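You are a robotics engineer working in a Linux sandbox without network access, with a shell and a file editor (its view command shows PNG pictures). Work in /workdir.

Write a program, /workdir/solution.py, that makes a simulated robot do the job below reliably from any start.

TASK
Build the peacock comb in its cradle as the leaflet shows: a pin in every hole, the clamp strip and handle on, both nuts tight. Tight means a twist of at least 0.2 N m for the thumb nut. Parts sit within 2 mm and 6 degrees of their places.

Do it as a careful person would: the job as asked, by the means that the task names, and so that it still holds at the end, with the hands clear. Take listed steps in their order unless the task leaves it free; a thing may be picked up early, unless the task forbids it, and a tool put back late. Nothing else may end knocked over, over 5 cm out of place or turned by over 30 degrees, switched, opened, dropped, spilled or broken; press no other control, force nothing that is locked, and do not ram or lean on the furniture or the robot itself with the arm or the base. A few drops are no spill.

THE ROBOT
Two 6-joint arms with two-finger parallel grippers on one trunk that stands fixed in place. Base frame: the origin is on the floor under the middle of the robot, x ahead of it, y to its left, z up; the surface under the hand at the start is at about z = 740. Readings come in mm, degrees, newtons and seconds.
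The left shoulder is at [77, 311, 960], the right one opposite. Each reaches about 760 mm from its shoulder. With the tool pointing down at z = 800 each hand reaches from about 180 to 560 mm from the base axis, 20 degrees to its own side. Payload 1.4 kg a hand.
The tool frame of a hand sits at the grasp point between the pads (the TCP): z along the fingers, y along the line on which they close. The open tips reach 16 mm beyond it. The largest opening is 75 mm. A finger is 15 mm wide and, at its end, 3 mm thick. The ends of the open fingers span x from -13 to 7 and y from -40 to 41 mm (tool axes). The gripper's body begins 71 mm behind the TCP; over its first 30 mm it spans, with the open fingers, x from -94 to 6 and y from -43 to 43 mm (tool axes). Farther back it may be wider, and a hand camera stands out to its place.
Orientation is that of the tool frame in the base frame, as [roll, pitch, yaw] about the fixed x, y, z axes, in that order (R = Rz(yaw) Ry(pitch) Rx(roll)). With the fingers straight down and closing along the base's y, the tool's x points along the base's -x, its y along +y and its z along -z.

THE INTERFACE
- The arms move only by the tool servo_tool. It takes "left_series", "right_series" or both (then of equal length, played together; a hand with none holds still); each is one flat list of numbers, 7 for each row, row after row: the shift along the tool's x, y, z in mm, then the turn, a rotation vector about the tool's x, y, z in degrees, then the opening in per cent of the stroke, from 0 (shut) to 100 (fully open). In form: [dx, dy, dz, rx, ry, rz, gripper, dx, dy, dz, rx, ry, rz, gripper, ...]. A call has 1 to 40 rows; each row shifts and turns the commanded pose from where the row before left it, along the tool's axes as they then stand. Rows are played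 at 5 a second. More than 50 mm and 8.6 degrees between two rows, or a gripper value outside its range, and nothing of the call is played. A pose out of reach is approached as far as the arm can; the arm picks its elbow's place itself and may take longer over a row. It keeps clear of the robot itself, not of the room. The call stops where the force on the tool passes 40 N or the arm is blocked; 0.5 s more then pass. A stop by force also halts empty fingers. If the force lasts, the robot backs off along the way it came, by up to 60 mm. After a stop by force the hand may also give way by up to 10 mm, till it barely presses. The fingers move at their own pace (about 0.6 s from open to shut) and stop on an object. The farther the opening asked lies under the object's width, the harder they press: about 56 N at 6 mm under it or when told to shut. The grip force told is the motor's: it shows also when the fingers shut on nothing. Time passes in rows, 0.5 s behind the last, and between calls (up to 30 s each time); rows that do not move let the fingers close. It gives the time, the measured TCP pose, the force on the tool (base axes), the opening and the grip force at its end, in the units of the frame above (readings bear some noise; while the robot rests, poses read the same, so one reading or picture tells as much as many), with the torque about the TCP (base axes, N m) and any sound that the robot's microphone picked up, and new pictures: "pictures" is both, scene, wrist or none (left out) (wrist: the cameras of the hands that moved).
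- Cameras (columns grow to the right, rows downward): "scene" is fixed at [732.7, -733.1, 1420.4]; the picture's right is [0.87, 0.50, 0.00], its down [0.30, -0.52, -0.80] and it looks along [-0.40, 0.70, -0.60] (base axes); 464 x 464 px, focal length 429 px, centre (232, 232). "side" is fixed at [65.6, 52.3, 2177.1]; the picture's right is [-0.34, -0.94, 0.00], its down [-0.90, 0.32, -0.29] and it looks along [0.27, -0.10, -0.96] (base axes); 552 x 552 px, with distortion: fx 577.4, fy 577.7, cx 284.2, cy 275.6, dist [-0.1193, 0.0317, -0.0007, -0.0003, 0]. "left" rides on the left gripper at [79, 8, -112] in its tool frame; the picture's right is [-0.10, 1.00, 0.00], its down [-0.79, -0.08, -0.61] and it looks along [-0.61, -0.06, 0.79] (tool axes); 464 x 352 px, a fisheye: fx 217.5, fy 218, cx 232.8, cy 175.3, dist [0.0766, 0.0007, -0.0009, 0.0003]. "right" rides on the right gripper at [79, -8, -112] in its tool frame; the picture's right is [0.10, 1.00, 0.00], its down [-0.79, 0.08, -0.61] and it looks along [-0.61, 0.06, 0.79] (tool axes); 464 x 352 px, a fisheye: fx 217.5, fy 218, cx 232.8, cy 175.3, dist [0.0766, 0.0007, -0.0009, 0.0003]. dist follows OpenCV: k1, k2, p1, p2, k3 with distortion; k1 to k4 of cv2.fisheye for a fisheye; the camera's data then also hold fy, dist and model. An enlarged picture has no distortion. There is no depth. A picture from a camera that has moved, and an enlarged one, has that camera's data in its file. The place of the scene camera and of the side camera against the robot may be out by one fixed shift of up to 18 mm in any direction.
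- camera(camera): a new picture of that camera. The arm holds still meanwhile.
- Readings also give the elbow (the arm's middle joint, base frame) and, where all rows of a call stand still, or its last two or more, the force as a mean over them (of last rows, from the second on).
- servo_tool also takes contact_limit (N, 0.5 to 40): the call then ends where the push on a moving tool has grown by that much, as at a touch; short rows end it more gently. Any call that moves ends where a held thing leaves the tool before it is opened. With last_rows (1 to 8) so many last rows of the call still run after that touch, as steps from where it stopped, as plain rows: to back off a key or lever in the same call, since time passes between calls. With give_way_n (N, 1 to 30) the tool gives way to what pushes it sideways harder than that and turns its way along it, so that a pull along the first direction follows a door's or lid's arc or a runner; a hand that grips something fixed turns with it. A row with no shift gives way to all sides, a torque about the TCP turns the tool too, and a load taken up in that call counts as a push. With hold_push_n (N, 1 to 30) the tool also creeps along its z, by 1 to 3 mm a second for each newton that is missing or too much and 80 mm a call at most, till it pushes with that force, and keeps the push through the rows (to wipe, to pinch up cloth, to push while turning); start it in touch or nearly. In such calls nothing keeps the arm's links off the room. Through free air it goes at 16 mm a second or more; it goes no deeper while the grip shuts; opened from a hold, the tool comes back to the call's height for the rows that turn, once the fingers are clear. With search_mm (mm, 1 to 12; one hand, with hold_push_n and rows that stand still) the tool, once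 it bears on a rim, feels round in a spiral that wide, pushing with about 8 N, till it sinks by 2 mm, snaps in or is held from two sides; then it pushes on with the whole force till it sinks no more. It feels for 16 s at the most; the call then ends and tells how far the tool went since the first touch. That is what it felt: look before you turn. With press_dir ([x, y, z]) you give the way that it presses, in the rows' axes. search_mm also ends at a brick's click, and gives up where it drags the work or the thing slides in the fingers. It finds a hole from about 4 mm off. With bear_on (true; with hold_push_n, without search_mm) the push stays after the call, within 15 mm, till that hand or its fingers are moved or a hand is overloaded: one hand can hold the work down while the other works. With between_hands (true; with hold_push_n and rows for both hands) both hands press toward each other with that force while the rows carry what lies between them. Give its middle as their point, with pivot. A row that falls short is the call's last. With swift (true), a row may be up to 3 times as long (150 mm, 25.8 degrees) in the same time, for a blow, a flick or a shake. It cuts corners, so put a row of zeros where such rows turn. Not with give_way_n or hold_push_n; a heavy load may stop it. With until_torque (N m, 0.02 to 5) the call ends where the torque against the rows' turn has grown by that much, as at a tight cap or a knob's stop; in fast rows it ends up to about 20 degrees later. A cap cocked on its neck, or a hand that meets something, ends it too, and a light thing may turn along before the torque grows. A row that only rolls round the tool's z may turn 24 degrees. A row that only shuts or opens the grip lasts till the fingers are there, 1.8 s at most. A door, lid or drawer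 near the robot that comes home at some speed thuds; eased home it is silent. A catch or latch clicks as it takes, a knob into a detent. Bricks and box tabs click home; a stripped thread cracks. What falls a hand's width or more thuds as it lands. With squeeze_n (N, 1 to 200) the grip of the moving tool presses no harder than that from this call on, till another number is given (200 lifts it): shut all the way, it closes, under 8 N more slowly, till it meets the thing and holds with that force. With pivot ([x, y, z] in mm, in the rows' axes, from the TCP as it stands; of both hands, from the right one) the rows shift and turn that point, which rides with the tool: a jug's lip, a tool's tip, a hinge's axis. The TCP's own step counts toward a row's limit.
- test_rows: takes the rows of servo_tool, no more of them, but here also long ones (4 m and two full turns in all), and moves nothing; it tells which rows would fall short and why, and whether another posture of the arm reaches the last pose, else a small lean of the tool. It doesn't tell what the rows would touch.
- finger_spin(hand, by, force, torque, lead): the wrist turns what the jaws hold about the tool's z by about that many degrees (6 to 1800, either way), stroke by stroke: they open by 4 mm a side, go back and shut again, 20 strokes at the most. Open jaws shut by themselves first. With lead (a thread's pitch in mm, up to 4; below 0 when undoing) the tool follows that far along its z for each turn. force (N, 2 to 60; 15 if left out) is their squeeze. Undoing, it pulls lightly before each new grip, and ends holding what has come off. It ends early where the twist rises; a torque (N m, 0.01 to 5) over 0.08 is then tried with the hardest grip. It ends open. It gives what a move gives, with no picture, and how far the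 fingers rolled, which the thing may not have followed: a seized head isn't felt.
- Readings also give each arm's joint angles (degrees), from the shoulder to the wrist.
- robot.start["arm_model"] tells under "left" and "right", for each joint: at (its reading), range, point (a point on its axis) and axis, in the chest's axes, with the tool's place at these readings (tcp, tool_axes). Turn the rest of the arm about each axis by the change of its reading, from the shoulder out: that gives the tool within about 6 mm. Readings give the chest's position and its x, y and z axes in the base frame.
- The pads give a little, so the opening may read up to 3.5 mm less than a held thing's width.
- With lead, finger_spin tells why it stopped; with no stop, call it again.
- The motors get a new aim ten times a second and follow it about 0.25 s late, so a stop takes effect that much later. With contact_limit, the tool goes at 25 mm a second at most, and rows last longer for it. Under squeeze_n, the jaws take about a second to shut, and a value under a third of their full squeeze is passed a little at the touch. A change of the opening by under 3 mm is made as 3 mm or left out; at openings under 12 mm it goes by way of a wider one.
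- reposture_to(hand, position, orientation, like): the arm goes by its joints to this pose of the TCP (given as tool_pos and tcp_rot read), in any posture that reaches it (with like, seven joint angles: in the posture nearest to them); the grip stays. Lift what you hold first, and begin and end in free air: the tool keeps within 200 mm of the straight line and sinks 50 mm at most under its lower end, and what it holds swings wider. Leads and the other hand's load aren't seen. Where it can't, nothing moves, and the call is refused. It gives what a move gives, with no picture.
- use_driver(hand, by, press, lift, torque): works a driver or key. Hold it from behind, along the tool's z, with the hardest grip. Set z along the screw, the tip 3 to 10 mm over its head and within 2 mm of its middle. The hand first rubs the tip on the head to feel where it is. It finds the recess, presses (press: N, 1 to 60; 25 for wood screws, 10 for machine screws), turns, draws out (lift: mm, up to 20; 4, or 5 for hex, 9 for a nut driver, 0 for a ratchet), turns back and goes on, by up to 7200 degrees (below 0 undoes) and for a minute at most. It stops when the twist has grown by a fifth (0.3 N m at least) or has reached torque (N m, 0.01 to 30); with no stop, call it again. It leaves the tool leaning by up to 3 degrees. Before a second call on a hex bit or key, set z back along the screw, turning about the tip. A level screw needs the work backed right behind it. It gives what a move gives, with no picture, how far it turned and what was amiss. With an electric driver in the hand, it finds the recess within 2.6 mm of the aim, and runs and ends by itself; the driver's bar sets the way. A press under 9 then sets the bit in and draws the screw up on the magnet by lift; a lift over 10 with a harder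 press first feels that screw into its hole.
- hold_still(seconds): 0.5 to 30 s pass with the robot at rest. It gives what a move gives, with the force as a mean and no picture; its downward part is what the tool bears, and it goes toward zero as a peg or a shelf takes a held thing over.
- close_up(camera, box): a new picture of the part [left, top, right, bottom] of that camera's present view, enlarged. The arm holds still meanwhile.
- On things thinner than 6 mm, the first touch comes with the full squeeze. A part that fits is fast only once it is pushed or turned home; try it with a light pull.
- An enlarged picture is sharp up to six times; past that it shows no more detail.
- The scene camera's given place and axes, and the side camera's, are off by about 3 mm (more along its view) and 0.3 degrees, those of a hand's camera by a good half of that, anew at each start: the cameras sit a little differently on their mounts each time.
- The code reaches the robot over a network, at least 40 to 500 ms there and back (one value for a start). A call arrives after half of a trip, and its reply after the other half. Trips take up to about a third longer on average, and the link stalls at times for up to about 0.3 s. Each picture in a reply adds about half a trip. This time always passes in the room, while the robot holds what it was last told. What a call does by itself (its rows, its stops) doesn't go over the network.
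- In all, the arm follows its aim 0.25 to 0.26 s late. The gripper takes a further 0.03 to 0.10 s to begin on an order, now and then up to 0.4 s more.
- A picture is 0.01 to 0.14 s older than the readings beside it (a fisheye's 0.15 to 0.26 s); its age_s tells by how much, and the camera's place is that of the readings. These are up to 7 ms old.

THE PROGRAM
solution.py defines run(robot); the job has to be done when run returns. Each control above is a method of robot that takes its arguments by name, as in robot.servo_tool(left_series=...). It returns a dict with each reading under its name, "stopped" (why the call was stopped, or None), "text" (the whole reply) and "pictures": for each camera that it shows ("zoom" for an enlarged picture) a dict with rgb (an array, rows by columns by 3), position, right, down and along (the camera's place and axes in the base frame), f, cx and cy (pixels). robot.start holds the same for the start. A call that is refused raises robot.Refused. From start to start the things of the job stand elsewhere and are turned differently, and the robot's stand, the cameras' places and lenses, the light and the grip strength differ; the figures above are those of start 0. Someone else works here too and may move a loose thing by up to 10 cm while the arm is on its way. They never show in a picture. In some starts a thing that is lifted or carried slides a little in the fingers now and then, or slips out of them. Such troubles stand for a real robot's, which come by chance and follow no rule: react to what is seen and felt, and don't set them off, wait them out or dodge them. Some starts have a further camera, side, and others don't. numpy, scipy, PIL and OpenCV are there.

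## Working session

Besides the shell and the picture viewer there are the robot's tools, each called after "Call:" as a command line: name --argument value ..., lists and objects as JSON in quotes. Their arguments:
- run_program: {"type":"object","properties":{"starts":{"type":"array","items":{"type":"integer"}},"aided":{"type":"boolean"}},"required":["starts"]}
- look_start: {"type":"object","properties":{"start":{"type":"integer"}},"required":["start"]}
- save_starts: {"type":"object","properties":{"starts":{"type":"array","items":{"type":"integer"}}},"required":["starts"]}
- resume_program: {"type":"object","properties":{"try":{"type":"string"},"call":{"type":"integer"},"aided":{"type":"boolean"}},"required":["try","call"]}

Start 0 reads:
time_s: 0.0
left_tool_pos: [265.3, 457.3, 1010.4]
left_tcp_rot: [179.1, -0.2, -179.7]
left_ft_force: [-0.1, 0.0, -0.1]
left_moment: [-0.01, 0.0, 0.0]
left_finger_gap: 75.1
left_grasp_force: 0.0
left_joint angles: [-31.8, 5.0, 0.0, 92.5, 82.2, 90.9, -31.5]
left_elbow: [96.0, 323.0, 1222.9]
right_tool_pos: [258.5, -466.3, 1011.8]
right_tcp_rot: [-179.1, 0.1, 179.8]
right_ft_force: [1.3, 0.5, -0.3]
right_moment: [0.01, -0.01, -0.01]
right_finger_gap: 75.1
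right_grasp_force: 0.1
right_joint angles: [-34.1, 4.6, 0.0, 92.5, 82.3, 90.7, -33.9]
right_elbow: [94.0, -323.0, 1223.0]
chest position: [-0.1, -0.0, 960.0]
chest axes: [[1.0, 0.0, 0.0], [0.0, 1.0, 0.0], [0.0, 0.0, 1.0]]
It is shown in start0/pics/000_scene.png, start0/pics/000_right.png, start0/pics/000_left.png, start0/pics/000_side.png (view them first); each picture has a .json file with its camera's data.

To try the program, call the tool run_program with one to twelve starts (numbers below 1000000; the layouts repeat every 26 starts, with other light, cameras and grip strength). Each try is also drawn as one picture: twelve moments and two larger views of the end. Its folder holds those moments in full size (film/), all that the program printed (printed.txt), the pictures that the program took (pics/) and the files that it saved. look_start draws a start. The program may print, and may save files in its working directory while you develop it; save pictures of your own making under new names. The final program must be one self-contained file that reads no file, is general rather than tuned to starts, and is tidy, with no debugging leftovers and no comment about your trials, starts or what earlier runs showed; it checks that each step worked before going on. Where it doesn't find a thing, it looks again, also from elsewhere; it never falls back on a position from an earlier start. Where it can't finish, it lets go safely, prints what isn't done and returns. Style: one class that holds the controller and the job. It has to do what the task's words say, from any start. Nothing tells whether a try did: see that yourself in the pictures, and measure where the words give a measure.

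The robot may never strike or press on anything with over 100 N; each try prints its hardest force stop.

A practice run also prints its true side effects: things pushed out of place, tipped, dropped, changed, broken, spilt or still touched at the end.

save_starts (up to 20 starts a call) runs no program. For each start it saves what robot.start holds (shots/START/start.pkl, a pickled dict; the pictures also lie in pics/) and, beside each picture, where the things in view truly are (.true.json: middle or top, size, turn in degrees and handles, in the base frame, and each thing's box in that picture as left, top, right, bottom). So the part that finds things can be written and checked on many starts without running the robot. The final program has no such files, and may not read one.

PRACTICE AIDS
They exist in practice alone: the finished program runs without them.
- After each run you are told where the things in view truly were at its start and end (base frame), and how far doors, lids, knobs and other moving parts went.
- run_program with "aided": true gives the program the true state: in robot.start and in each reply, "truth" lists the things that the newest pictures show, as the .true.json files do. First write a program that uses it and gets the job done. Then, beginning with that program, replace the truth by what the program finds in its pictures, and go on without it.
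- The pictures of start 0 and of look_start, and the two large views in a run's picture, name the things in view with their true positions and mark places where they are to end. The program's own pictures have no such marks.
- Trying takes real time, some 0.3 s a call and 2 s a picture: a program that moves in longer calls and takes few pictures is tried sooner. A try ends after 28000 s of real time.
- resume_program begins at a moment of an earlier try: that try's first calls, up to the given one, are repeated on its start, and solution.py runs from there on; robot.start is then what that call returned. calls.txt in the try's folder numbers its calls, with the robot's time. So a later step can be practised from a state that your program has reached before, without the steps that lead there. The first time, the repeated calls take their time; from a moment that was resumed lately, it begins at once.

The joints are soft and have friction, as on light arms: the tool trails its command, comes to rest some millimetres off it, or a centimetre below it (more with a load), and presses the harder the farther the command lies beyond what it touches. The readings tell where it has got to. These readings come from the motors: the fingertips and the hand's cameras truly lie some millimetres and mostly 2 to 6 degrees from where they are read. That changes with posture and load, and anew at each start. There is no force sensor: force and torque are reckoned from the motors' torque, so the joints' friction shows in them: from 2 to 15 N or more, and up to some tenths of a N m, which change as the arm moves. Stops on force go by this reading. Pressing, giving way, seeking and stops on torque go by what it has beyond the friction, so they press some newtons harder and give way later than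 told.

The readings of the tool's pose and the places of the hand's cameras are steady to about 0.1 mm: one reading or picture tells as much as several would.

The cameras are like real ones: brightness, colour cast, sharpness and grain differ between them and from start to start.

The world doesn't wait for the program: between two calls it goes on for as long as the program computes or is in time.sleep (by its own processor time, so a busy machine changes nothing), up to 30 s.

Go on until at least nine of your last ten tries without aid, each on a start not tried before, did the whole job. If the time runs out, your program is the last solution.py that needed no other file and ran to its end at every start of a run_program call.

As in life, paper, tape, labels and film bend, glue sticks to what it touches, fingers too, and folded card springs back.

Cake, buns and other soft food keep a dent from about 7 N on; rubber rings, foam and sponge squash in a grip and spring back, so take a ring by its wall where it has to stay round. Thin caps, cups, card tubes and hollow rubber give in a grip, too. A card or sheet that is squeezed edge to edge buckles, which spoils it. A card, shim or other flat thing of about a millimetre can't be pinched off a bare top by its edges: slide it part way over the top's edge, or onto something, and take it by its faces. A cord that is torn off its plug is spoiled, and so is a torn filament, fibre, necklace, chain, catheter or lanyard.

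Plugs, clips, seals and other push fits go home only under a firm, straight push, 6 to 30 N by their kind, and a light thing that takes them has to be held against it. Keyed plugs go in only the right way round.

```bash
cd /workdir; ls -laR . | head -50; cat start0/pics/*.json; nproc; free -g; python3 -V
```

```text
.:
total 16
drwxr-xr-x  4 agent agent 4096 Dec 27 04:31 .
drwxr-xr-x 22 root  root  4096 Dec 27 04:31 ..
drwxr-xr-x  2 agent agent 4096 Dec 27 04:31 pics
drwxr-xr-x  3 agent agent 4096 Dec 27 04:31 start0

./pics:
total 8
drwxr-xr-x 2 agent agent 4096 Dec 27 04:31 .
drwxr-xr-x 4 agent agent 4096 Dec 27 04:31 ..

./start0:
total 12
drwxr-xr-x 3 agent agent 4096 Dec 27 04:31 .
drwxr-xr-x 4 agent agent 4096 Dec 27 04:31 ..
drwxr-xr-x 2 agent agent 4096 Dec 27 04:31 pics

./start0/pics:
total 1224
drwxr-xr-x 2 agent agent   4096 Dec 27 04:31 .
drwxr-xr-x 3 agent agent   4096 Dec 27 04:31 ..
-rw-r--r-- 1 agent agent    271 Jan  1  1970 000_left.json
-rw-r--r-- 1 agent agent 227256 Jan  1  1970 000_left.png
-rw-r--r-- 1 agent agent    273 Jan  1  1970 000_right.json
-rw-r--r-- 1 agent agent 222299 Jan  1  1970 000_right.png
-rw-r--r-- 1 agent agent    194 Jan  1  1970 000_scene.json
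-rw-r--r-- 1 agent agent 361401 Jan  1  1970 000_scene.png
-rw-r--r-- 1 agent agent    275 Jan  1  1970 000_side.json
-rw-r--r-- 1 agent agent 406775 Jan  1  1970 000_side.png
{"position": [187.3, 462.6, 1122.6], "right": [0.0916, 0.9956, 0.016], "down": [0.7886, -0.0824, 0.6093], "along": [0.608, -0.0431, -0.7928], "f": 217.5, "cx": 232.8, "cy": 175.3, "fy": 218.0, "dist": [0.0766, 0.0007, -0.0009, 0.0003], "model": "fisheye", "age_s": 0.242}{"position": [178.9, -471.1, 1125.0], "right": [-0.0941, 0.9954, -0.0151], "down": [0.7856, 0.0836, 0.613], "along": [0.6115, 0.0458, -0.7899], "f": 217.5, "cx": 232.8, "cy": 175.3, "fy": 218.0, "dist": [0.0766, 0.0007, -0.0009, 0.0003], "model": "fisheye", "age_s": 0.252}{"position": [732.7, -733.1, 1420.4], "right": [0.8662, 0.4997, 0.0], "down": [0.2979, -0.5163, -0.803], "along": [-0.4013, 0.6955, -0.596], "f": 428.6, "cx": 232.0, "cy": 232.0, "age_s": 0.094}{"position": [65.6, 52.3, 2177.1], "right": [-0.3359, -0.9419, 0.0], "down": [-0.9028, 0.3219, -0.2853], "along": [0.2687, -0.0958, -0.9584], "f": 577.4, "cx": 284.2, "cy": 275.6, "fy": 577.7, "dist": [-0.1193, 0.0317, -0.0007, -0.0003, 0], "model": "radial", "age_s": 0.067}2
               total        used        free      shared  buff/cache   available
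Mem:               3           0           3           0           0           3
Swap:              0           0           0
Python 3.13.15
```

View /workdir/start0/pics/000_scene.png

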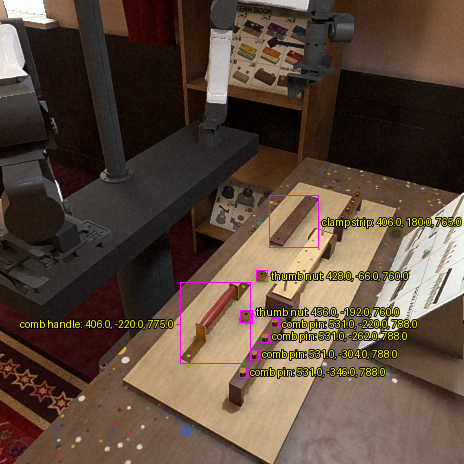

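View /workdir/start0/pics/000_side.png

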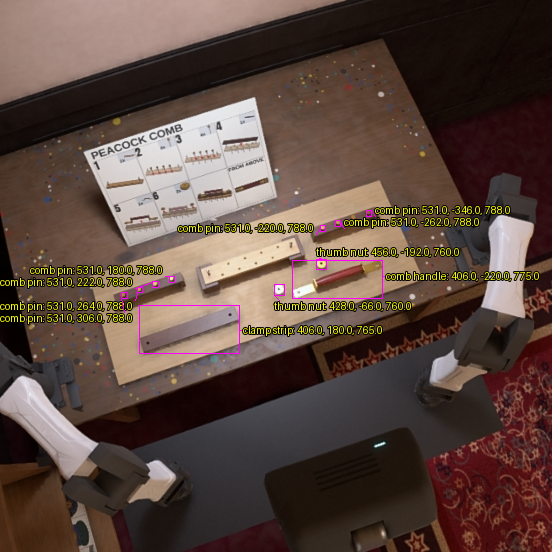

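View /workdir/start0/pics/000_left.png

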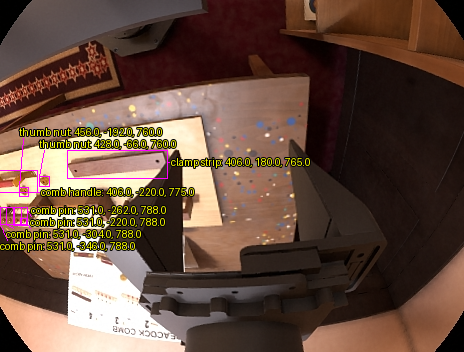

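View /workdir/start0/pics/000_right.png

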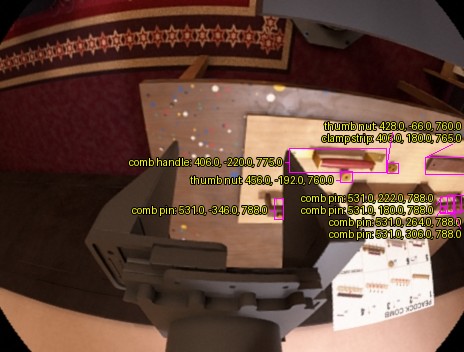

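Call:
save_starts --starts '[0,1,2,3,4,5,6,7,8,9,10,11,12]'

```text
shots/0: start.pkl, pics/000_scene.true.json, pics/000_right.true.json, pics/000_left.true.json, pics/000_side.true.json
shots/1: start.pkl, pics/000_scene.true.json, pics/000_right.true.json, pics/000_left.true.json, pics/000_side.true.json
shots/2: start.pkl, pics/000_scene.true.json, pics/000_right.true.json, pics/000_left.true.json, pics/000_side.true.json
shots/3: start.pkl, pics/000_scene.true.json, pics/000_right.true.json, pics/000_left.true.json, pics/000_side.true.json
shots/4: start.pkl, pics/000_scene.true.json, pics/000_right.true.json, pics/000_left.true.json, pics/000_side.true.json
shots/5: start.pkl, pics/000_scene.true.json, pics/000_right.true.json, pics/000_left.true.json, pics/000_side.true.json
shots/6: start.pkl, pics/000_scene.true.json, pics/000_right.true.json, pics/000_left.true.json, pics/000_side.true.json
shots/7: start.pkl, pics/000_scene.true.json, pics/000_right.true.json, pics/000_left.true.json, pics/000_side.true.json
shots/8: start.pkl, pics/000_scene.true.json, pics/000_right.true.json, pics/000_left.true.json, pics/000_side.true.json
shots/9: start.pkl, pics/000_scene.true.json, pics/000_right.true.json, pics/000_left.true.json, pics/000_side.true.json
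shots/10: start.pkl, pics/000_scene.true.json, pics/000_right.true.json, pics/000_left.true.json, pics/000_side.true.json
shots/11: start.pkl, pics/000_scene.true.json, pics/000_right.true.json, pics/000_left.true.json, pics/000_side.true.json
shots/12: start.pkl, pics/000_scene.true.json, pics/000_right.true.json, pics/000_left.true.json, pics/000_side.true.json
```

```bash
cd /workdir; cat > solution.py <<'EOF'
import pickle
def run(robot):
    print({k:v for k,v in robot.start.items() if k!='pictures'})
    for cam,box in [('side',[80,90,280,250]),('side',[85,135,180,205]),('side',[160,105,270,185]),('side',[100,185,195,250]),('side',[180,150,280,225]),
        ('side',[190,220,310,310]),('side',[260,235,390,310]),('side',[105,260,245,360]),('scene',[250,215,350,315]),('scene',[175,265,285,375]),('scene',[215,310,295,410])]:
        r=robot.close_up(camera=cam,box=box)
        print({k:(v if k!='rgb' else v.shape) for k,v in r['pictures']['zoom'].items()})
    print(r['text'])
EOF
```

```text
(no output)
```

Call:
run_program --starts '[0]' --aided true

```text
start 0: the program ran to its end; ended at 5 s after 11 calls; force stops 0; side effects: none; picture: runs/002_start0/film.png
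truly, at the start (base frame, mm): comb pin middle [531.0, 180.0, 788.0], turned -90.0 degrees; comb pin middle [531.0, 222.0, 788.0], turned -90.0 degrees; comb pin middle [531.0, 264.0, 788.0], turned -90.0 degrees; comb pin middle [531.0, 306.0, 788.0], turned -90.0 degrees; comb pin middle [531.0, -220.0, 788.0], turned -90.0 degrees; comb pin middle [531.0, -262.0, 788.0], turned -90.0 degrees; comb pin middle [531.0, -304.0, 788.0], turned -90.0 degrees; comb pin middle [531.0, -346.0, 788.0], turned -90.0 degrees; clamp strip middle [406.0, 180.0, 765.0], turned -90.0 degrees; comb handle middle [406.0, -220.0, 775.0], turned -90.0 degrees; thumb nut middle [428.0, -66.0, 760.0], turned 125.0 degrees; thumb nut middle [456.0, -192.0, 760.0], turned -65.0 degrees
truly, at the end (base frame, mm): comb pin middle [531.0, 180.0, 788.0], turned -90.0 degrees; comb pin middle [531.0, 222.0, 788.0], turned -90.0 degrees; comb pin middle [531.0, 264.0, 788.0], turned -90.0 degrees; comb pin middle [531.0, 306.0, 788.0], turned -90.0 degrees; comb pin middle [531.0, -220.0, 788.0], turned -90.0 degrees; comb pin middle [531.0, -262.0, 788.0], turned -90.0 degrees; comb pin middle [531.0, -304.0, 788.0], turned -90.0 degrees; comb pin middle [531.0, -346.0, 788.0], turned -90.0 degrees; clamp strip middle [406.0, 180.0, 765.0], turned -90.0 degrees; comb handle middle [406.0, -220.0, 775.0], turned -90.0 degrees; thumb nut middle [428.0, -66.0, 760.0], turned 125.0 degrees; thumb nut middle [456.0, -192.0, 760.0], turned -65.0 degrees
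028,  0.3219, -0.2853]), 'along': array([ 0.2687, -0.0958, -0.9584]), 'f': 3232.5, 'cx': 1138.3, 'cy': 875.9, 'age_s': 0.098, 'rgb': (552, 552, 3)}
{'position': array([  65.6,   52.3, 2177.1]), 'right': array([-0.3359, -0.9419,  0.    ]), 'down': array([-0.9028,  0.3219, -0.2853]), 'along': array([ 0.2687, -0.0958, -0.9584]), 'f': 2849.1, 'cx': 622.2, 'cy': 927.0, 'age_s': 0.082, 'rgb': (552, 552, 3)}
{'position': array([  65.6,   52.3, 2177.1]), 'right': array([-0.3359, -0.9419,  0.    ]), 'down': array([-0.9028,  0.3219, -0.2853]), 'along': array([ 0.2687, -0.0958, -0.9584]), 'f': 3270.4, 'cx': 1058.6, 'cy': 608.6, 'age_s': 0.067, 'rgb': (552, 552, 3)}
{'position': array([  65.6,   52.3, 2177.1]), 'right': array([-0.3359, -0.9419,  0.    ]), 'down': array([-0.9028,  0.3219, -0.2853]), 'along': array([ 0.2687, -0.0958, -0.9584]), 'f': 3159.2, 'cx': 575.0, 'cy': 760.8, 'age_s': 0.088, 'rgb': (552, 552, 3)}
{'position': array([  65.6,   52.3, 2177.1]), 'right': array([-0.3359, -0.9419,  0.    ]), 'down': array([-0.9028,  0.3219, -0.2853]), 'along': array([ 0.2687, -0.0958, -0.9584]), 'f': 2647.3, 'cx': 433.5, 'cy': 324.7, 'age_s': 0.062, 'rgb': (552, 552, 3)}
{'position': array([  65.6,   52.3, 2177.1]), 'right': array([-0.3359, -0.9419,  0.    ]), 'down': array([-0.9028,  0.3219, -0.2853]), 'along': array([ 0.2687, -0.0958, -0.9584]), 'f': 2440.7, 'cx': 102.4, 'cy': 289.1, 'age_s': 0.113, 'rgb': (552, 552, 3)}
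{'position': array([  65.6,   52.3, 2177.1]), 'right': array([-0.3359, -0.9419,  0.    ]), 'down': array([-0.9028,  0.3219, -0.2853]), 'along': array([ 0.2687, -0.0958, -0.9584]), 'f': 2236.0, 'cx': 703.7, 'cy': 140.6, 'age_s': 0.108, 'rgb': (552, 552, 3)}
{'position': array([ 732.7, -733.1, 1420.4]), 'right': array([0.8662, 0.4997, 0.    ]), 'down': array([ 0.2979, -0.5163, -0.803 ]), 'along': array([-0.4013,  0.6955, -0.596 ]), 'f': 1988.9, 'cx': -83.5, 'cy': 78.9, 'age_s': 0.083, 'rgb': (464, 464, 3)}
{'position': array([ 732.7, -733.1, 1420.4]), 'right': array([0.8662, 0.4997, 0.    ]), 'down': array([ 0.2979, -0.5163, -0.803 ]), 'along': array([-0.4013,  0.6955, -0.596 ]), 'f': 1808.1, 'cx': 240.4, 'cy': -139.2, 'age_s': 0.114, 'rgb': (464, 464, 3)}
{'position': array([ 732.7, -733.1, 1420.4]), 'right': array([0.8662, 0.4997, 0.    ]), 'down': array([ 0.2979, -0.5163, -0.803 ]), 'along': array([-0.4013,  0.6955, -0.596 ]), 'f': 1988.9, 'cx': 125.3, 'cy': -361.9, 'age_s': 0.098, 'rgb': (464, 464, 3)}
4.64 times; it has an f, cx and cy of its own
```

```bash
cd /workdir; ls runs/002_start0 runs/002_start0/*/; cat runs/002_start0/printed.txt | head -c 9000; cat shots/0/pics/000_side.true.json
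```

```text
runs/002_start0:
calls.txt
film
film.png
pics
printed.txt
solution.py

runs/002_start0/film/:
00_0s.png
01_0s.png
02_0s.png
03_0s.png
04_0s.png
05_0s.png
06_5s.png
07_5s.png
08_5s.png
09_5s.png
10_5s.png
11_5s.png

runs/002_start0/pics/:
000_left.json
000_left.png
000_right.json
000_right.png
000_scene.json
000_scene.png
000_side.json
000_side.png
001_zoom.json
001_zoom.png
002_zoom.json
002_zoom.png
003_zoom.json
003_zoom.png
004_zoom.json
004_zoom.png
005_zoom.json
005_zoom.png
006_zoom.json
006_zoom.png
007_zoom.json
007_zoom.png
008_zoom.json
008_zoom.png
009_zoom.json
009_zoom.png
010_zoom.json
010_zoom.png
011_zoom.json
011_zoom.png
{'stopped': None, 'text': 'time_s: 0.0\nleft_tool_pos: [265.3, 457.3, 1010.4]\nleft_tcp_rot: [179.1, -0.2, -179.7]\nleft_ft_force: [-0.1, 0.0, -0.1]\nleft_moment: [-0.01, 0.0, 0.0]\nleft_finger_gap: 75.1\nleft_grasp_force: 0.0\nleft_joint angles: [-31.8, 5.0, 0.0, 92.5, 82.2, 90.9, -31.5]\nleft_elbow: [96.0, 323.0, 1222.9]\nright_tool_pos: [258.5, -466.3, 1011.8]\nright_tcp_rot: [-179.1, 0.1, 179.8]\nright_ft_force: [1.3, 0.5, -0.3]\nright_moment: [0.01, -0.01, -0.01]\nright_finger_gap: 75.1\nright_grasp_force: 0.1\nright_joint angles: [-34.1, 4.6, 0.0, 92.5, 82.3, 90.7, -33.9]\nright_elbow: [94.0, -323.0, 1223.0]\nchest position: [-0.1, -0.0, 960.0]\nchest axes: [[1.0, 0.0, 0.0], [0.0, 1.0, 0.0], [0.0, 0.0, 1.0]]', 'time_s': 0.0, 'left_tool_pos': [265.3, 457.3, 1010.4], 'left_tcp_rot': [179.1, -0.2, -179.7], 'left_ft_force': [-0.1, 0.0, -0.1], 'left_moment': [-0.01, 0.0, 0.0], 'left_finger_gap': 75.1, 'left_grasp_force': 0.0, 'left_joint angles': [-31.8, 5.0, 0.0, 92.5, 82.2, 90.9, -31.5], 'left_elbow': [96.0, 323.0, 1222.9], 'right_tool_pos': [258.5, -466.3, 1011.8], 'right_tcp_rot': [-179.1, 0.1, 179.8], 'right_ft_force':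 [1.3, 0.5, -0.3], 'right_moment': [0.01, -0.01, -0.01], 'right_finger_gap': 75.1, 'right_grasp_force': 0.1, 'right_joint angles': [-34.1, 4.6, 0.0, 92.5, 82.3, 90.7, -33.9], 'right_elbow': [94.0, -323.0, 1223.0], 'chest position': [-0.1, -0.0, 960.0], 'chest axes': [[1.0, 0.0, 0.0], [0.0, 1.0, 0.0], [0.0, 0.0, 1.0]], 'truth': [{'name': 'comb pin', 'centre': [531.0, 180.0, 788.0], 'size': [12.0, 12.0, 62.0], 'yaw': -90.0, 'tilt': 0, 'foot_top_z': [757.0, 819.0]}, {'name': 'comb pin', 'centre': [531.0, 222.0, 788.0], 'size': [12.0, 12.0, 62.0], 'yaw': -90.0, 'tilt': 0, 'foot_top_z': [757.0, 819.0]}, {'name': 'comb pin', 'centre': [531.0, 264.0, 788.0], 'size': [12.0, 12.0, 62.0], 'yaw': -90.0, 'tilt': 0, 'foot_top_z': [757.0, 819.0]}, {'name': 'comb pin', 'centre': [531.0, 306.0, 788.0], 'size': [12.0, 12.0, 62.0], 'yaw': -90.0, 'tilt': 0, 'foot_top_z': [757.0, 819.0]}, {'name': 'comb pin', 'centre': [531.0, -220.0, 788.0], 'size': [12.0, 12.0, 62.0], 'yaw': -90.0, 'tilt': 0, 'foot_top_z': [757.0, 819.0]}, {'name': 'comb pin', 'centre': [531.0, -262.0, 788.0], 'size': [12.0, 12.0, 62.0], 'yaw': -90.0, 'tilt': 0, 'foot_top_z': [757.0, 819.0]}, {'name': 'comb pin', 'centre': [531.0, -304.0, 788.0], 'size': [12.0, 12.0, 62.0], 'yaw': -90.0, 'tilt': 0, 'foot_top_z': [757.0, 819.0]}, {'name': 'comb pin', 'centre': [531.0, -346.0, 788.0], 'size': [12.0, 12.0, 62.0], 'yaw': -90.0, 'tilt': 0, 'foot_top_z': [757.0, 819.0]}, {'name': 'clamp strip', 'centre': [406.0, 180.0, 765.0], 'size': [250.0, 38.0, 8.0], 'yaw': -90.0, 'tilt': 0, 'foot_top_z': [761.0, 769.0]}, {'name': 'comb handle', 'centre': [406.0, -220.0, 775.0], 'size': [242.0, 22.0, 44.0], 'yaw': -90.0, 'tilt': 0, 'foot_top_z': [753.0, 797.0]}, {'name': 'thumb nut', 'centre': [428.0, -66.0, 760.0], 'size': [26.0, 26.0, 15.0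], 'yaw': 125.0, 'tilt': 0, 'foot_top_z': [753.0, 768.0]}, {'name': 'thumb nut', 'centre': [456.0, -192.0, 760.0], 'size': [26.0, 26.0, 15.0], 'yaw': -65.0, 'tilt': 0, 'foot_top_z': [753.0, 768.0]}], 'arm_model': {'left': {'at': [-31.8, 4.97, 0.0, 92.51, 82.18, 90.88, -31.49], 'range': [[-148.0, 173.0], [-88.0, 118.0], [0.0, 0.0], [2.0, 175.0], [-88.0, 88.0], [2.0, 178.0], [-118.0, 118.0]], 'point': [[60.0, 300.0, -40.9], [77.0, 310.5, 0.0], [77.0, 310.5, 0.0], [96.4, 322.6, 263.0], [309.5, 454.7, 290.6], [343.5, 475.7, 216.8], [309.8, 455.5, 181.3]], 'axis': [[0.0, 0.0, -1.0], [-0.5269, 0.8499, 0.0], [0.0, 0.0, 0.0], [-0.5269, 0.8499, 0.0], [-0.5269, 0.8499, 0.0], [0.8499, 0.5269, 0.0059], [0.0032, -0.0162, 0.9999]], 'slides': [False, False, False, False, False, False, False], 'tcp': [265.4, 457.4, 50.5], 'tool_axes': [[-1.0, -0.0054, 0.0031], [-0.0054, 0.9999, 0.0162], [-0.0032, 0.0162, -0.9999]]}, 'right': {'at': [-34.1, 4.61, 0.0, 92.53, 82.3, 90.66, -33.86], 'range': [[-148.0, 173.0], [-88.0, 118.0], [0.0, 0.0], [2.0, 175.0], [-88.0, 88.0], [2.0, 178.0], [-118.0, 118.0]], 'point': [[60.0, -300.0, -40.9], [76.6, -311.2, 0.0], [76.6, -311.2, 0.0], [94.1, -323.1, 263.1], [301.6, -463.5, 292.3], [334.9, -486.1, 218.7], [302.3, -464.5, 183.0]], 'axis': [[0.0, 0.0, 1.0], [0.5606, 0.8281, 0.0], [0.0, 0.0, 0.0], [0.5606, 0.8281, 0.0], [0.5606, 0.8281, 0.0], [-0.8281, 0.5605, -0.0098], [0.0017, -0.0151, -0.9999]], 'slides': [False, False, False, False, False, False, False], 'tcp': [258.5, -466.3, 51.9], 'tool_axes': [[-1.0, 0.0042, -0.0017], [0.0042, 0.9999, -0.0151], [0.0017, -0.0151, -0.9999]]}}}
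{'position': array([  65.6,   52.3, 2177.1]), 'right': array([-0.3359, -0.9419,  0.    ]), 'down': array([-0.9028,  0.3219, -0.2853]), 'along': array([ 0.2687, -0.0958, -0.9584]), 'f': 1551.9, 'cx': 563.2, 'cy': 566.1, 'age_s': 0.104, 'rgb': (552, 552, 3)}
{'position': array([  65.6,   52.3, 2177.1]), 'right': array([-0.3359, -0.9419,  0.    ]), 'down': array([-0.9028,  0.3219, -0.2853]), 'along': array([ 0.2687, -0.0958, -0.9584]), 'f': 3232.5, 'cx': 1138.3, 'cy': 875.9, 'age_s': 0.098, 'rgb': (552, 552, 3)}
{'position': array([  65.6,   52.3, 2177.1]), 'right': array([-0.3359, -0.9419,  0.    ]), 'down': array([-0.9028,  0.3219, -0.2853]), 'along': array([ 0.2687, -0.0958, -0.9584]), 'f': 2849.1, 'cx': 622.2, 'cy': 927.0, 'age_s': 0.082, 'rgb': (552, 552, 3)}
{'position': array([  65.6,   52.3, 2177.1]), 'right': array([-0.3359, -0.9419,  0.    ]), 'down': array([-0.9028,  0.3219, -0.2853]), 'along': array([ 0.2687, -0.0958, -0.9584]), 'f': 3270.4, 'cx': 1058.6, 'cy': 608.6, 'age_s': 0.067, 'rgb': (552, 552, 3)}
{'position': array([  65.6,   52.3, 2177.1]), 'right': array([-0.3359, -0.9419,  0.    ]), 'down': array([-0.9028,  0.3219, -0.2853]), 'along': array([ 0.2687, -0.0958, -0.9584]), 'f': 3159.2, 'cx': 575.0, 'cy': 760.8, 'age_s': 0.088, 'rgb': (552, 552, 3)}
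{'position': array([  65.6,   52.3, 2177.1]), 'right': array([-0.3359, -0.9419,  0.    ]), 'down': array([-0.9028,  0.3219, -0.2853]), 'along': array([ 0.2687, -0.0958, -0.9584]), 'f': 2647.3, 'cx': 433.5, 'cy': 324.7, 'age_s': 0.062, 'rgb': (552, 552, 3)}
{'position': array([  65.6,   52.3, 2177.1]), 'right': array([-0.3359, -0.9419,  0.    ]), 'down': array([-0.9028,  0.3219, -0.2853]), 'along': array([ 0.2687, -0.0958, -0.9584]), 'f': 2440.7, 'cx': 102.4, 'cy': 289.1, 'age_s': 0.113, 'rgb': (552, 552, 3)}
{'position': array([  65.6,   52.3, 2177.1]), 'right': array([-0.3359, -0.9419,  0.    ]), 'down': array([-0.9028,  0.3219, -0.2853]), 'along': array([ 0.2687, -0.0958, -0.9584]), 'f': 2236.0, 'cx': 703.7, 'cy': 140.6, 'age_s': 0.108, 'rgb': (552, 552, 3)}
{'position': array([ 732.7, -733.1, 1420.4]), 'right': array([0.8662, 0.4997, 0.    ]), 'down': array([ 0.2979, -0.5163, -0.803 ]), 'along': array([-0.4013,  0.6955, -0.596 ]), 'f': 1988.9, 'cx': -83.5, 'cy': 78.9, 'age_s': 0.083, 'rgb': (464, 464, 3)}
{'position': array([ 732.7, -733.1, 1420.4]), 'right': array([0.8662, 0.4997, 0.    ]), 'down': array([ 0.2979, -0.5163, -0.803 ]), 'along': array([-0.4013,  0.6955, -0.596 ]), 'f': 1808.1, 'cx': 240.4, 'cy': -139.2, 'age_s': 0.114, 'rgb': (464, 464, 3)}
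{'position': array([ 732.7, -733.1, 1420.4]), 'right': array([0.8662, 0.4997, 0.    ]), 'down': array([ 0.2979, -0.5163, -0.803 ]), 'along': array([-0.4013,  0.6955, -0.596 ]), 'f': 1988.9, 'cx': 125.3, 'cy': -361.9, 'age_s': 0.098, 'rgb': (464, 464, 3)}
4.64 times; it has an f, cx and cy of its own
{"time_s": 0.0, "things": [{"name": "comb pin", "centre": [531.0, 180.0, 788.0], "size": [12.0, 12.0, 62.0], "yaw": -90.0, "tilt": 0, "foot_top_z": [757.0, 819.0], "box": [169, 276, 174, 282]}, {"name": "comb pin", "centre": [531.0, 222.0, 788.0], "size": [12.0, 12.0, 62.0], "yaw": -90.0, "tilt": 0, "foot_top_z": [757.0, 819.0], "box": [152, 281, 158, 287]}, {"name": "comb pin", "centre": [531.0, 264.0, 788.0], "size": [12.0, 12.0, 62.0], "yaw": -90.0, "tilt": 0, "foot_top_z": [757.0, 819.0], "box": [137, 287, 142, 292]}, {"name": "comb pin", "centre": [531.0, 306.0, 788.0], "size": [12.0, 12.0, 62.0], "yaw": -90.0, "tilt": 0, "foot_top_z": [757.0, 819.0], "box": [121, 292, 127, 298]}, {"name": "comb pin", "centre": [531.0, -220.0, 788.0], "size": [12.0, 12.0, 62.0], "yaw": -90.0, "tilt": 0, "foot_top_z": [757.0, 819.0], "box": [320, 225, 325, 231]}, {"name": "comb pin", "centre": [531.0, -262.0, 788.0], "size": [12.0, 12.0, 62.0], "yaw": -90.0, "tilt": 0, "foot_top_z": [757.0, 819.0], "box": [335, 220, 340, 226]}, {"name": "comb pin", "centre": [531.0, -304.0, 788.0], "size": [12.0, 12.0, 62.0], "yaw": -90.0, "tilt": 0, "foot_top_z": [757.0, 819.0]}, {"name": "comb pin", "centre": [531.0, -346.0, 788.0], "size": [12.0, 12.0, 62.0], "yaw": -90.0, "tilt": 0, "foot_top_z": [757.0, 819.0], "box": [366, 210, 371, 216]}, {"name": "clamp strip", "centre": [406.0, 180.0, 765.0], "size": [250.0, 38.0, 8.0], "yaw": -90.0, "tilt": 0, "foot_top_z": [761.0, 769.0], "box": [139, 305, 239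, 353]}, {"name": "comb handle", "centre": [406.0, -220.0, 775.0], "size": [242.0, 22.0, 44.0], "yaw": -90.0, "tilt": 0, "foot_top_z": [753.0, 797.0], "box": [292, 260, 382, 298]}, {"name": "thumb nut", "centre": [428.0, -66.0, 760.0], "size": [26.0, 26.0, 15.0], "yaw": 125.0, "tilt": 0, "foot_top_z": [753.0, 768.0], "box": [274, 284, 284, 295]}, {"name": "thumb nut", "centre": [456.0, -192.0, 760.0], "size": [26.0, 26.0, 15.0], "yaw": -65.0, "tilt": 0, "foot_top_z": [753.0, 768.0], "box": [316, 259, 326, 269]}]}
```

View /workdir/runs/002_start0/film.png

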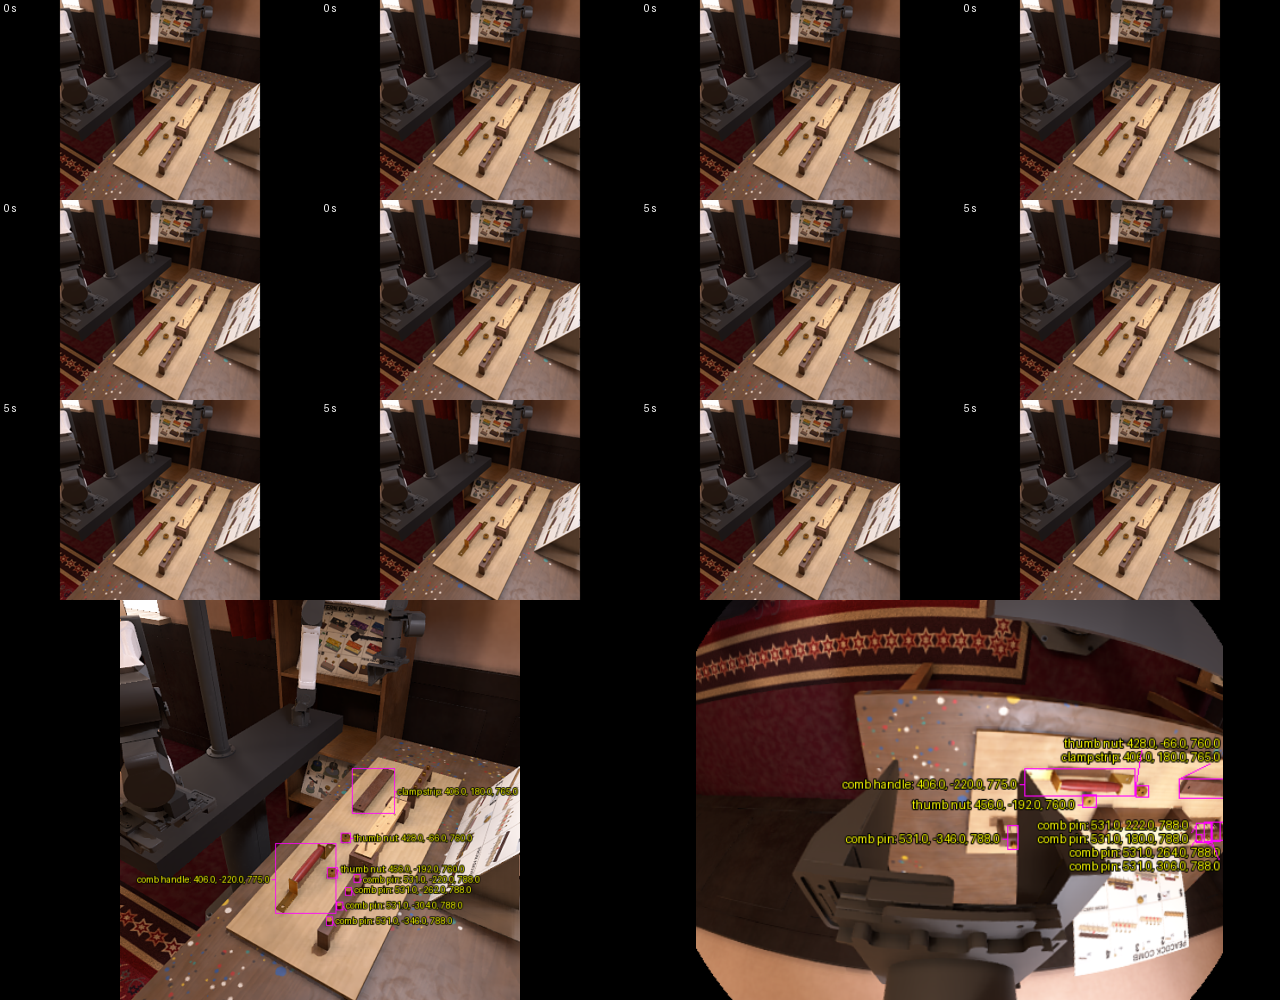

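```bash
cd /workdir; mkdir -p tmp; cat > mont.py <<'EOF'
import sys
from PIL import Image
def mont(files,out,cols=2,scale=1.0):
    ims=[Image.open(f).convert('RGB') for f in files]
    if scale!=1: ims=[i.resize((int(i.width*scale),int(i.height*scale)),Image.LANCZOS) for i in ims]
    w=max(i.width for i in ims);h=max(i.height for i in ims)
    rows=(len(ims)+cols-1)//cols
    M=Image.new('RGB',(w*cols,h*rows))
    for k,i in enumerate(ims): M.paste(i,((k%cols)*w,(k//cols)*h))
    M.save(out)
if __name__=='__main__':
    mont(sys.argv[4:],sys.argv[1],int(sys.argv[2]),float(sys.argv[3]))
EOF
P=runs/002_start0/pics; python3 mont.py tmp/a.png 2 1.3 $P/00[2345]_zoom.png; python3 mont.py tmp/b.png 3 1 $P/00[6789]_zoom.png $P/01[01]_zoom.png
```

```text
(no output)
```

View /workdir/tmp/a.png

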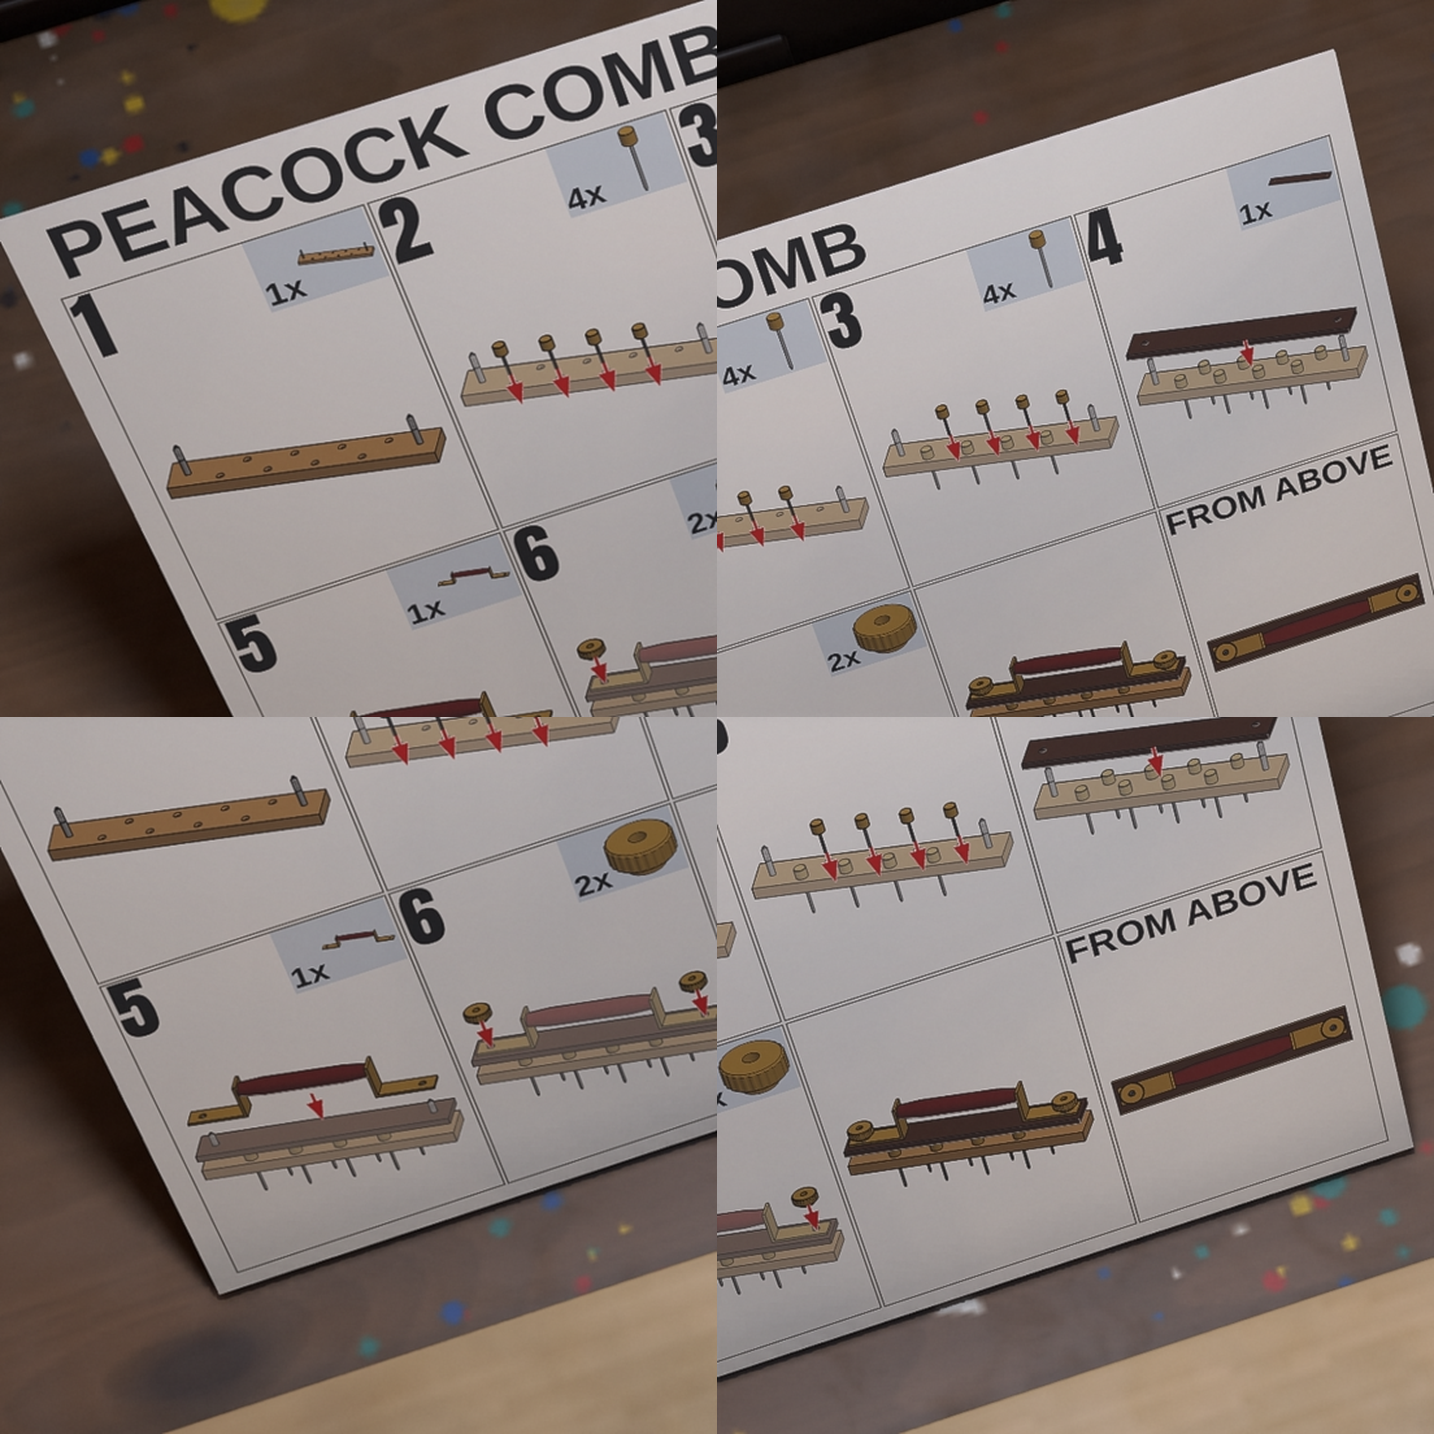

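View /workdir/tmp/b.png

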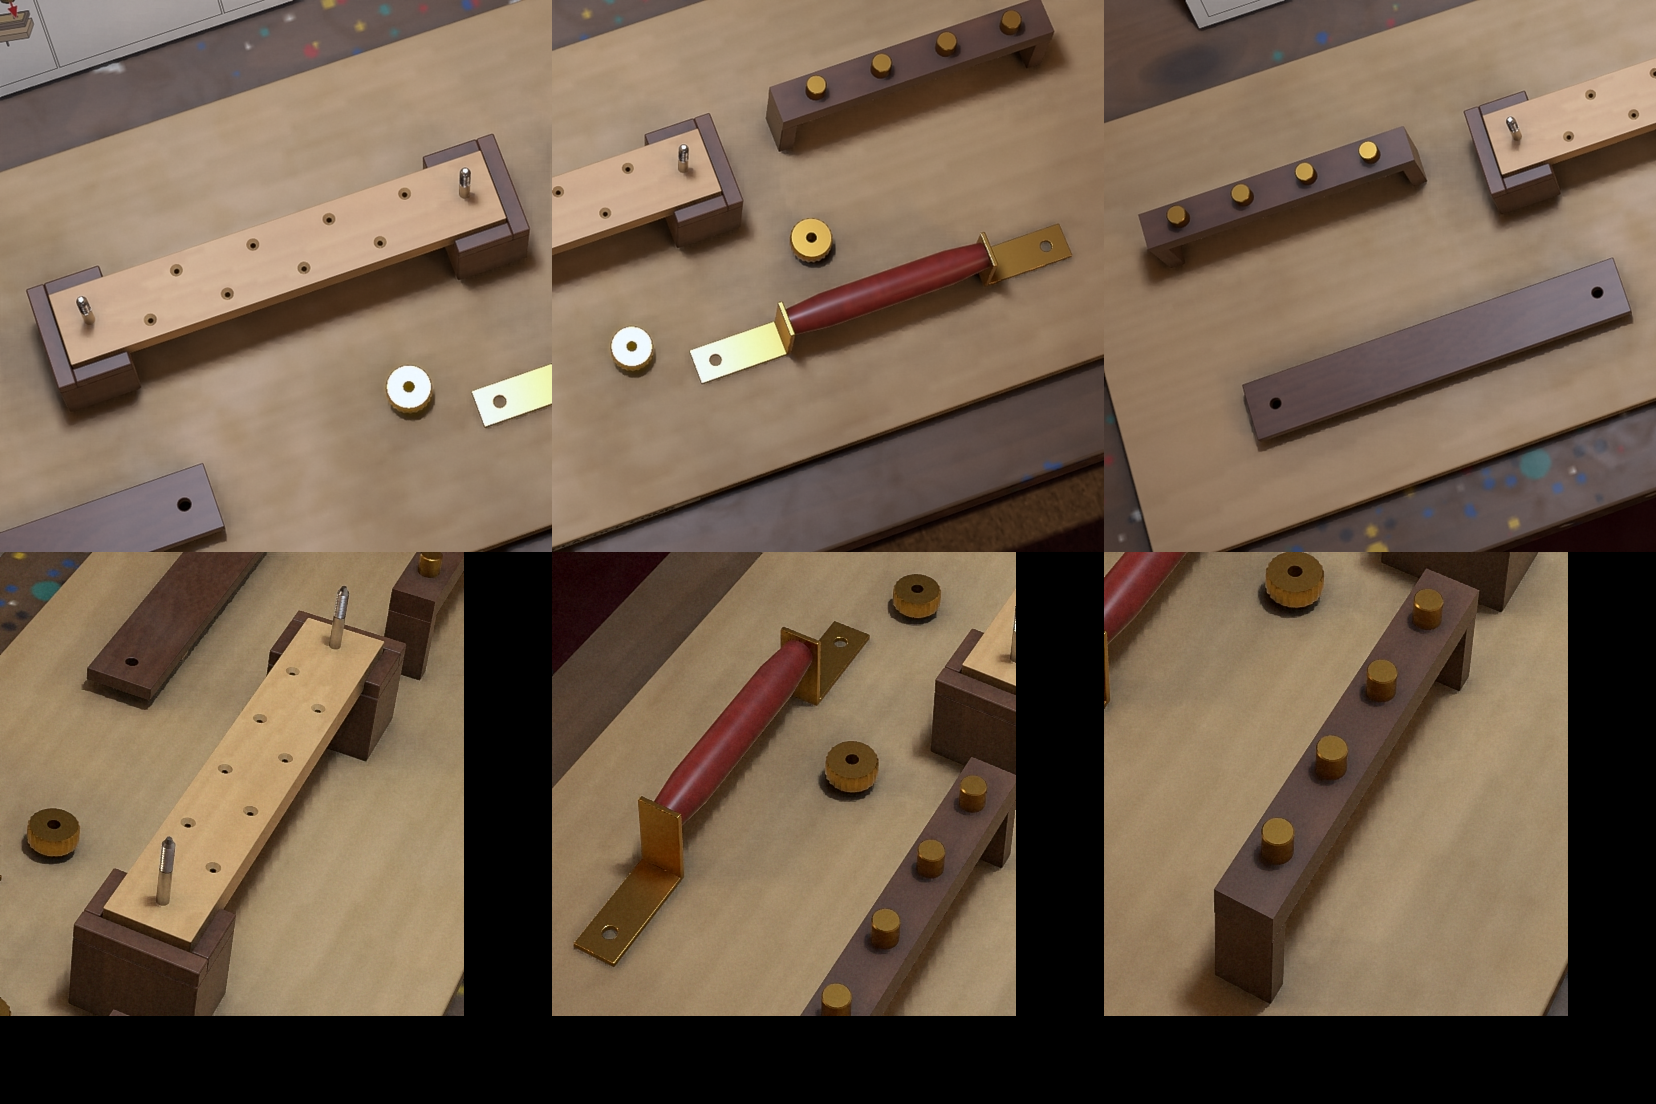

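Call:
save_starts --starts '[13,14,15]'

```text
shots/13: start.pkl, pics/000_scene.true.json, pics/000_right.true.json, pics/000_left.true.json, pics/000_side.true.json
shots/14: start.pkl, pics/000_scene.true.json, pics/000_right.true.json, pics/000_left.true.json, pics/000_side.true.json
shots/15: start.pkl, pics/000_scene.true.json, pics/000_right.true.json, pics/000_left.true.json, pics/000_side.true.json
```

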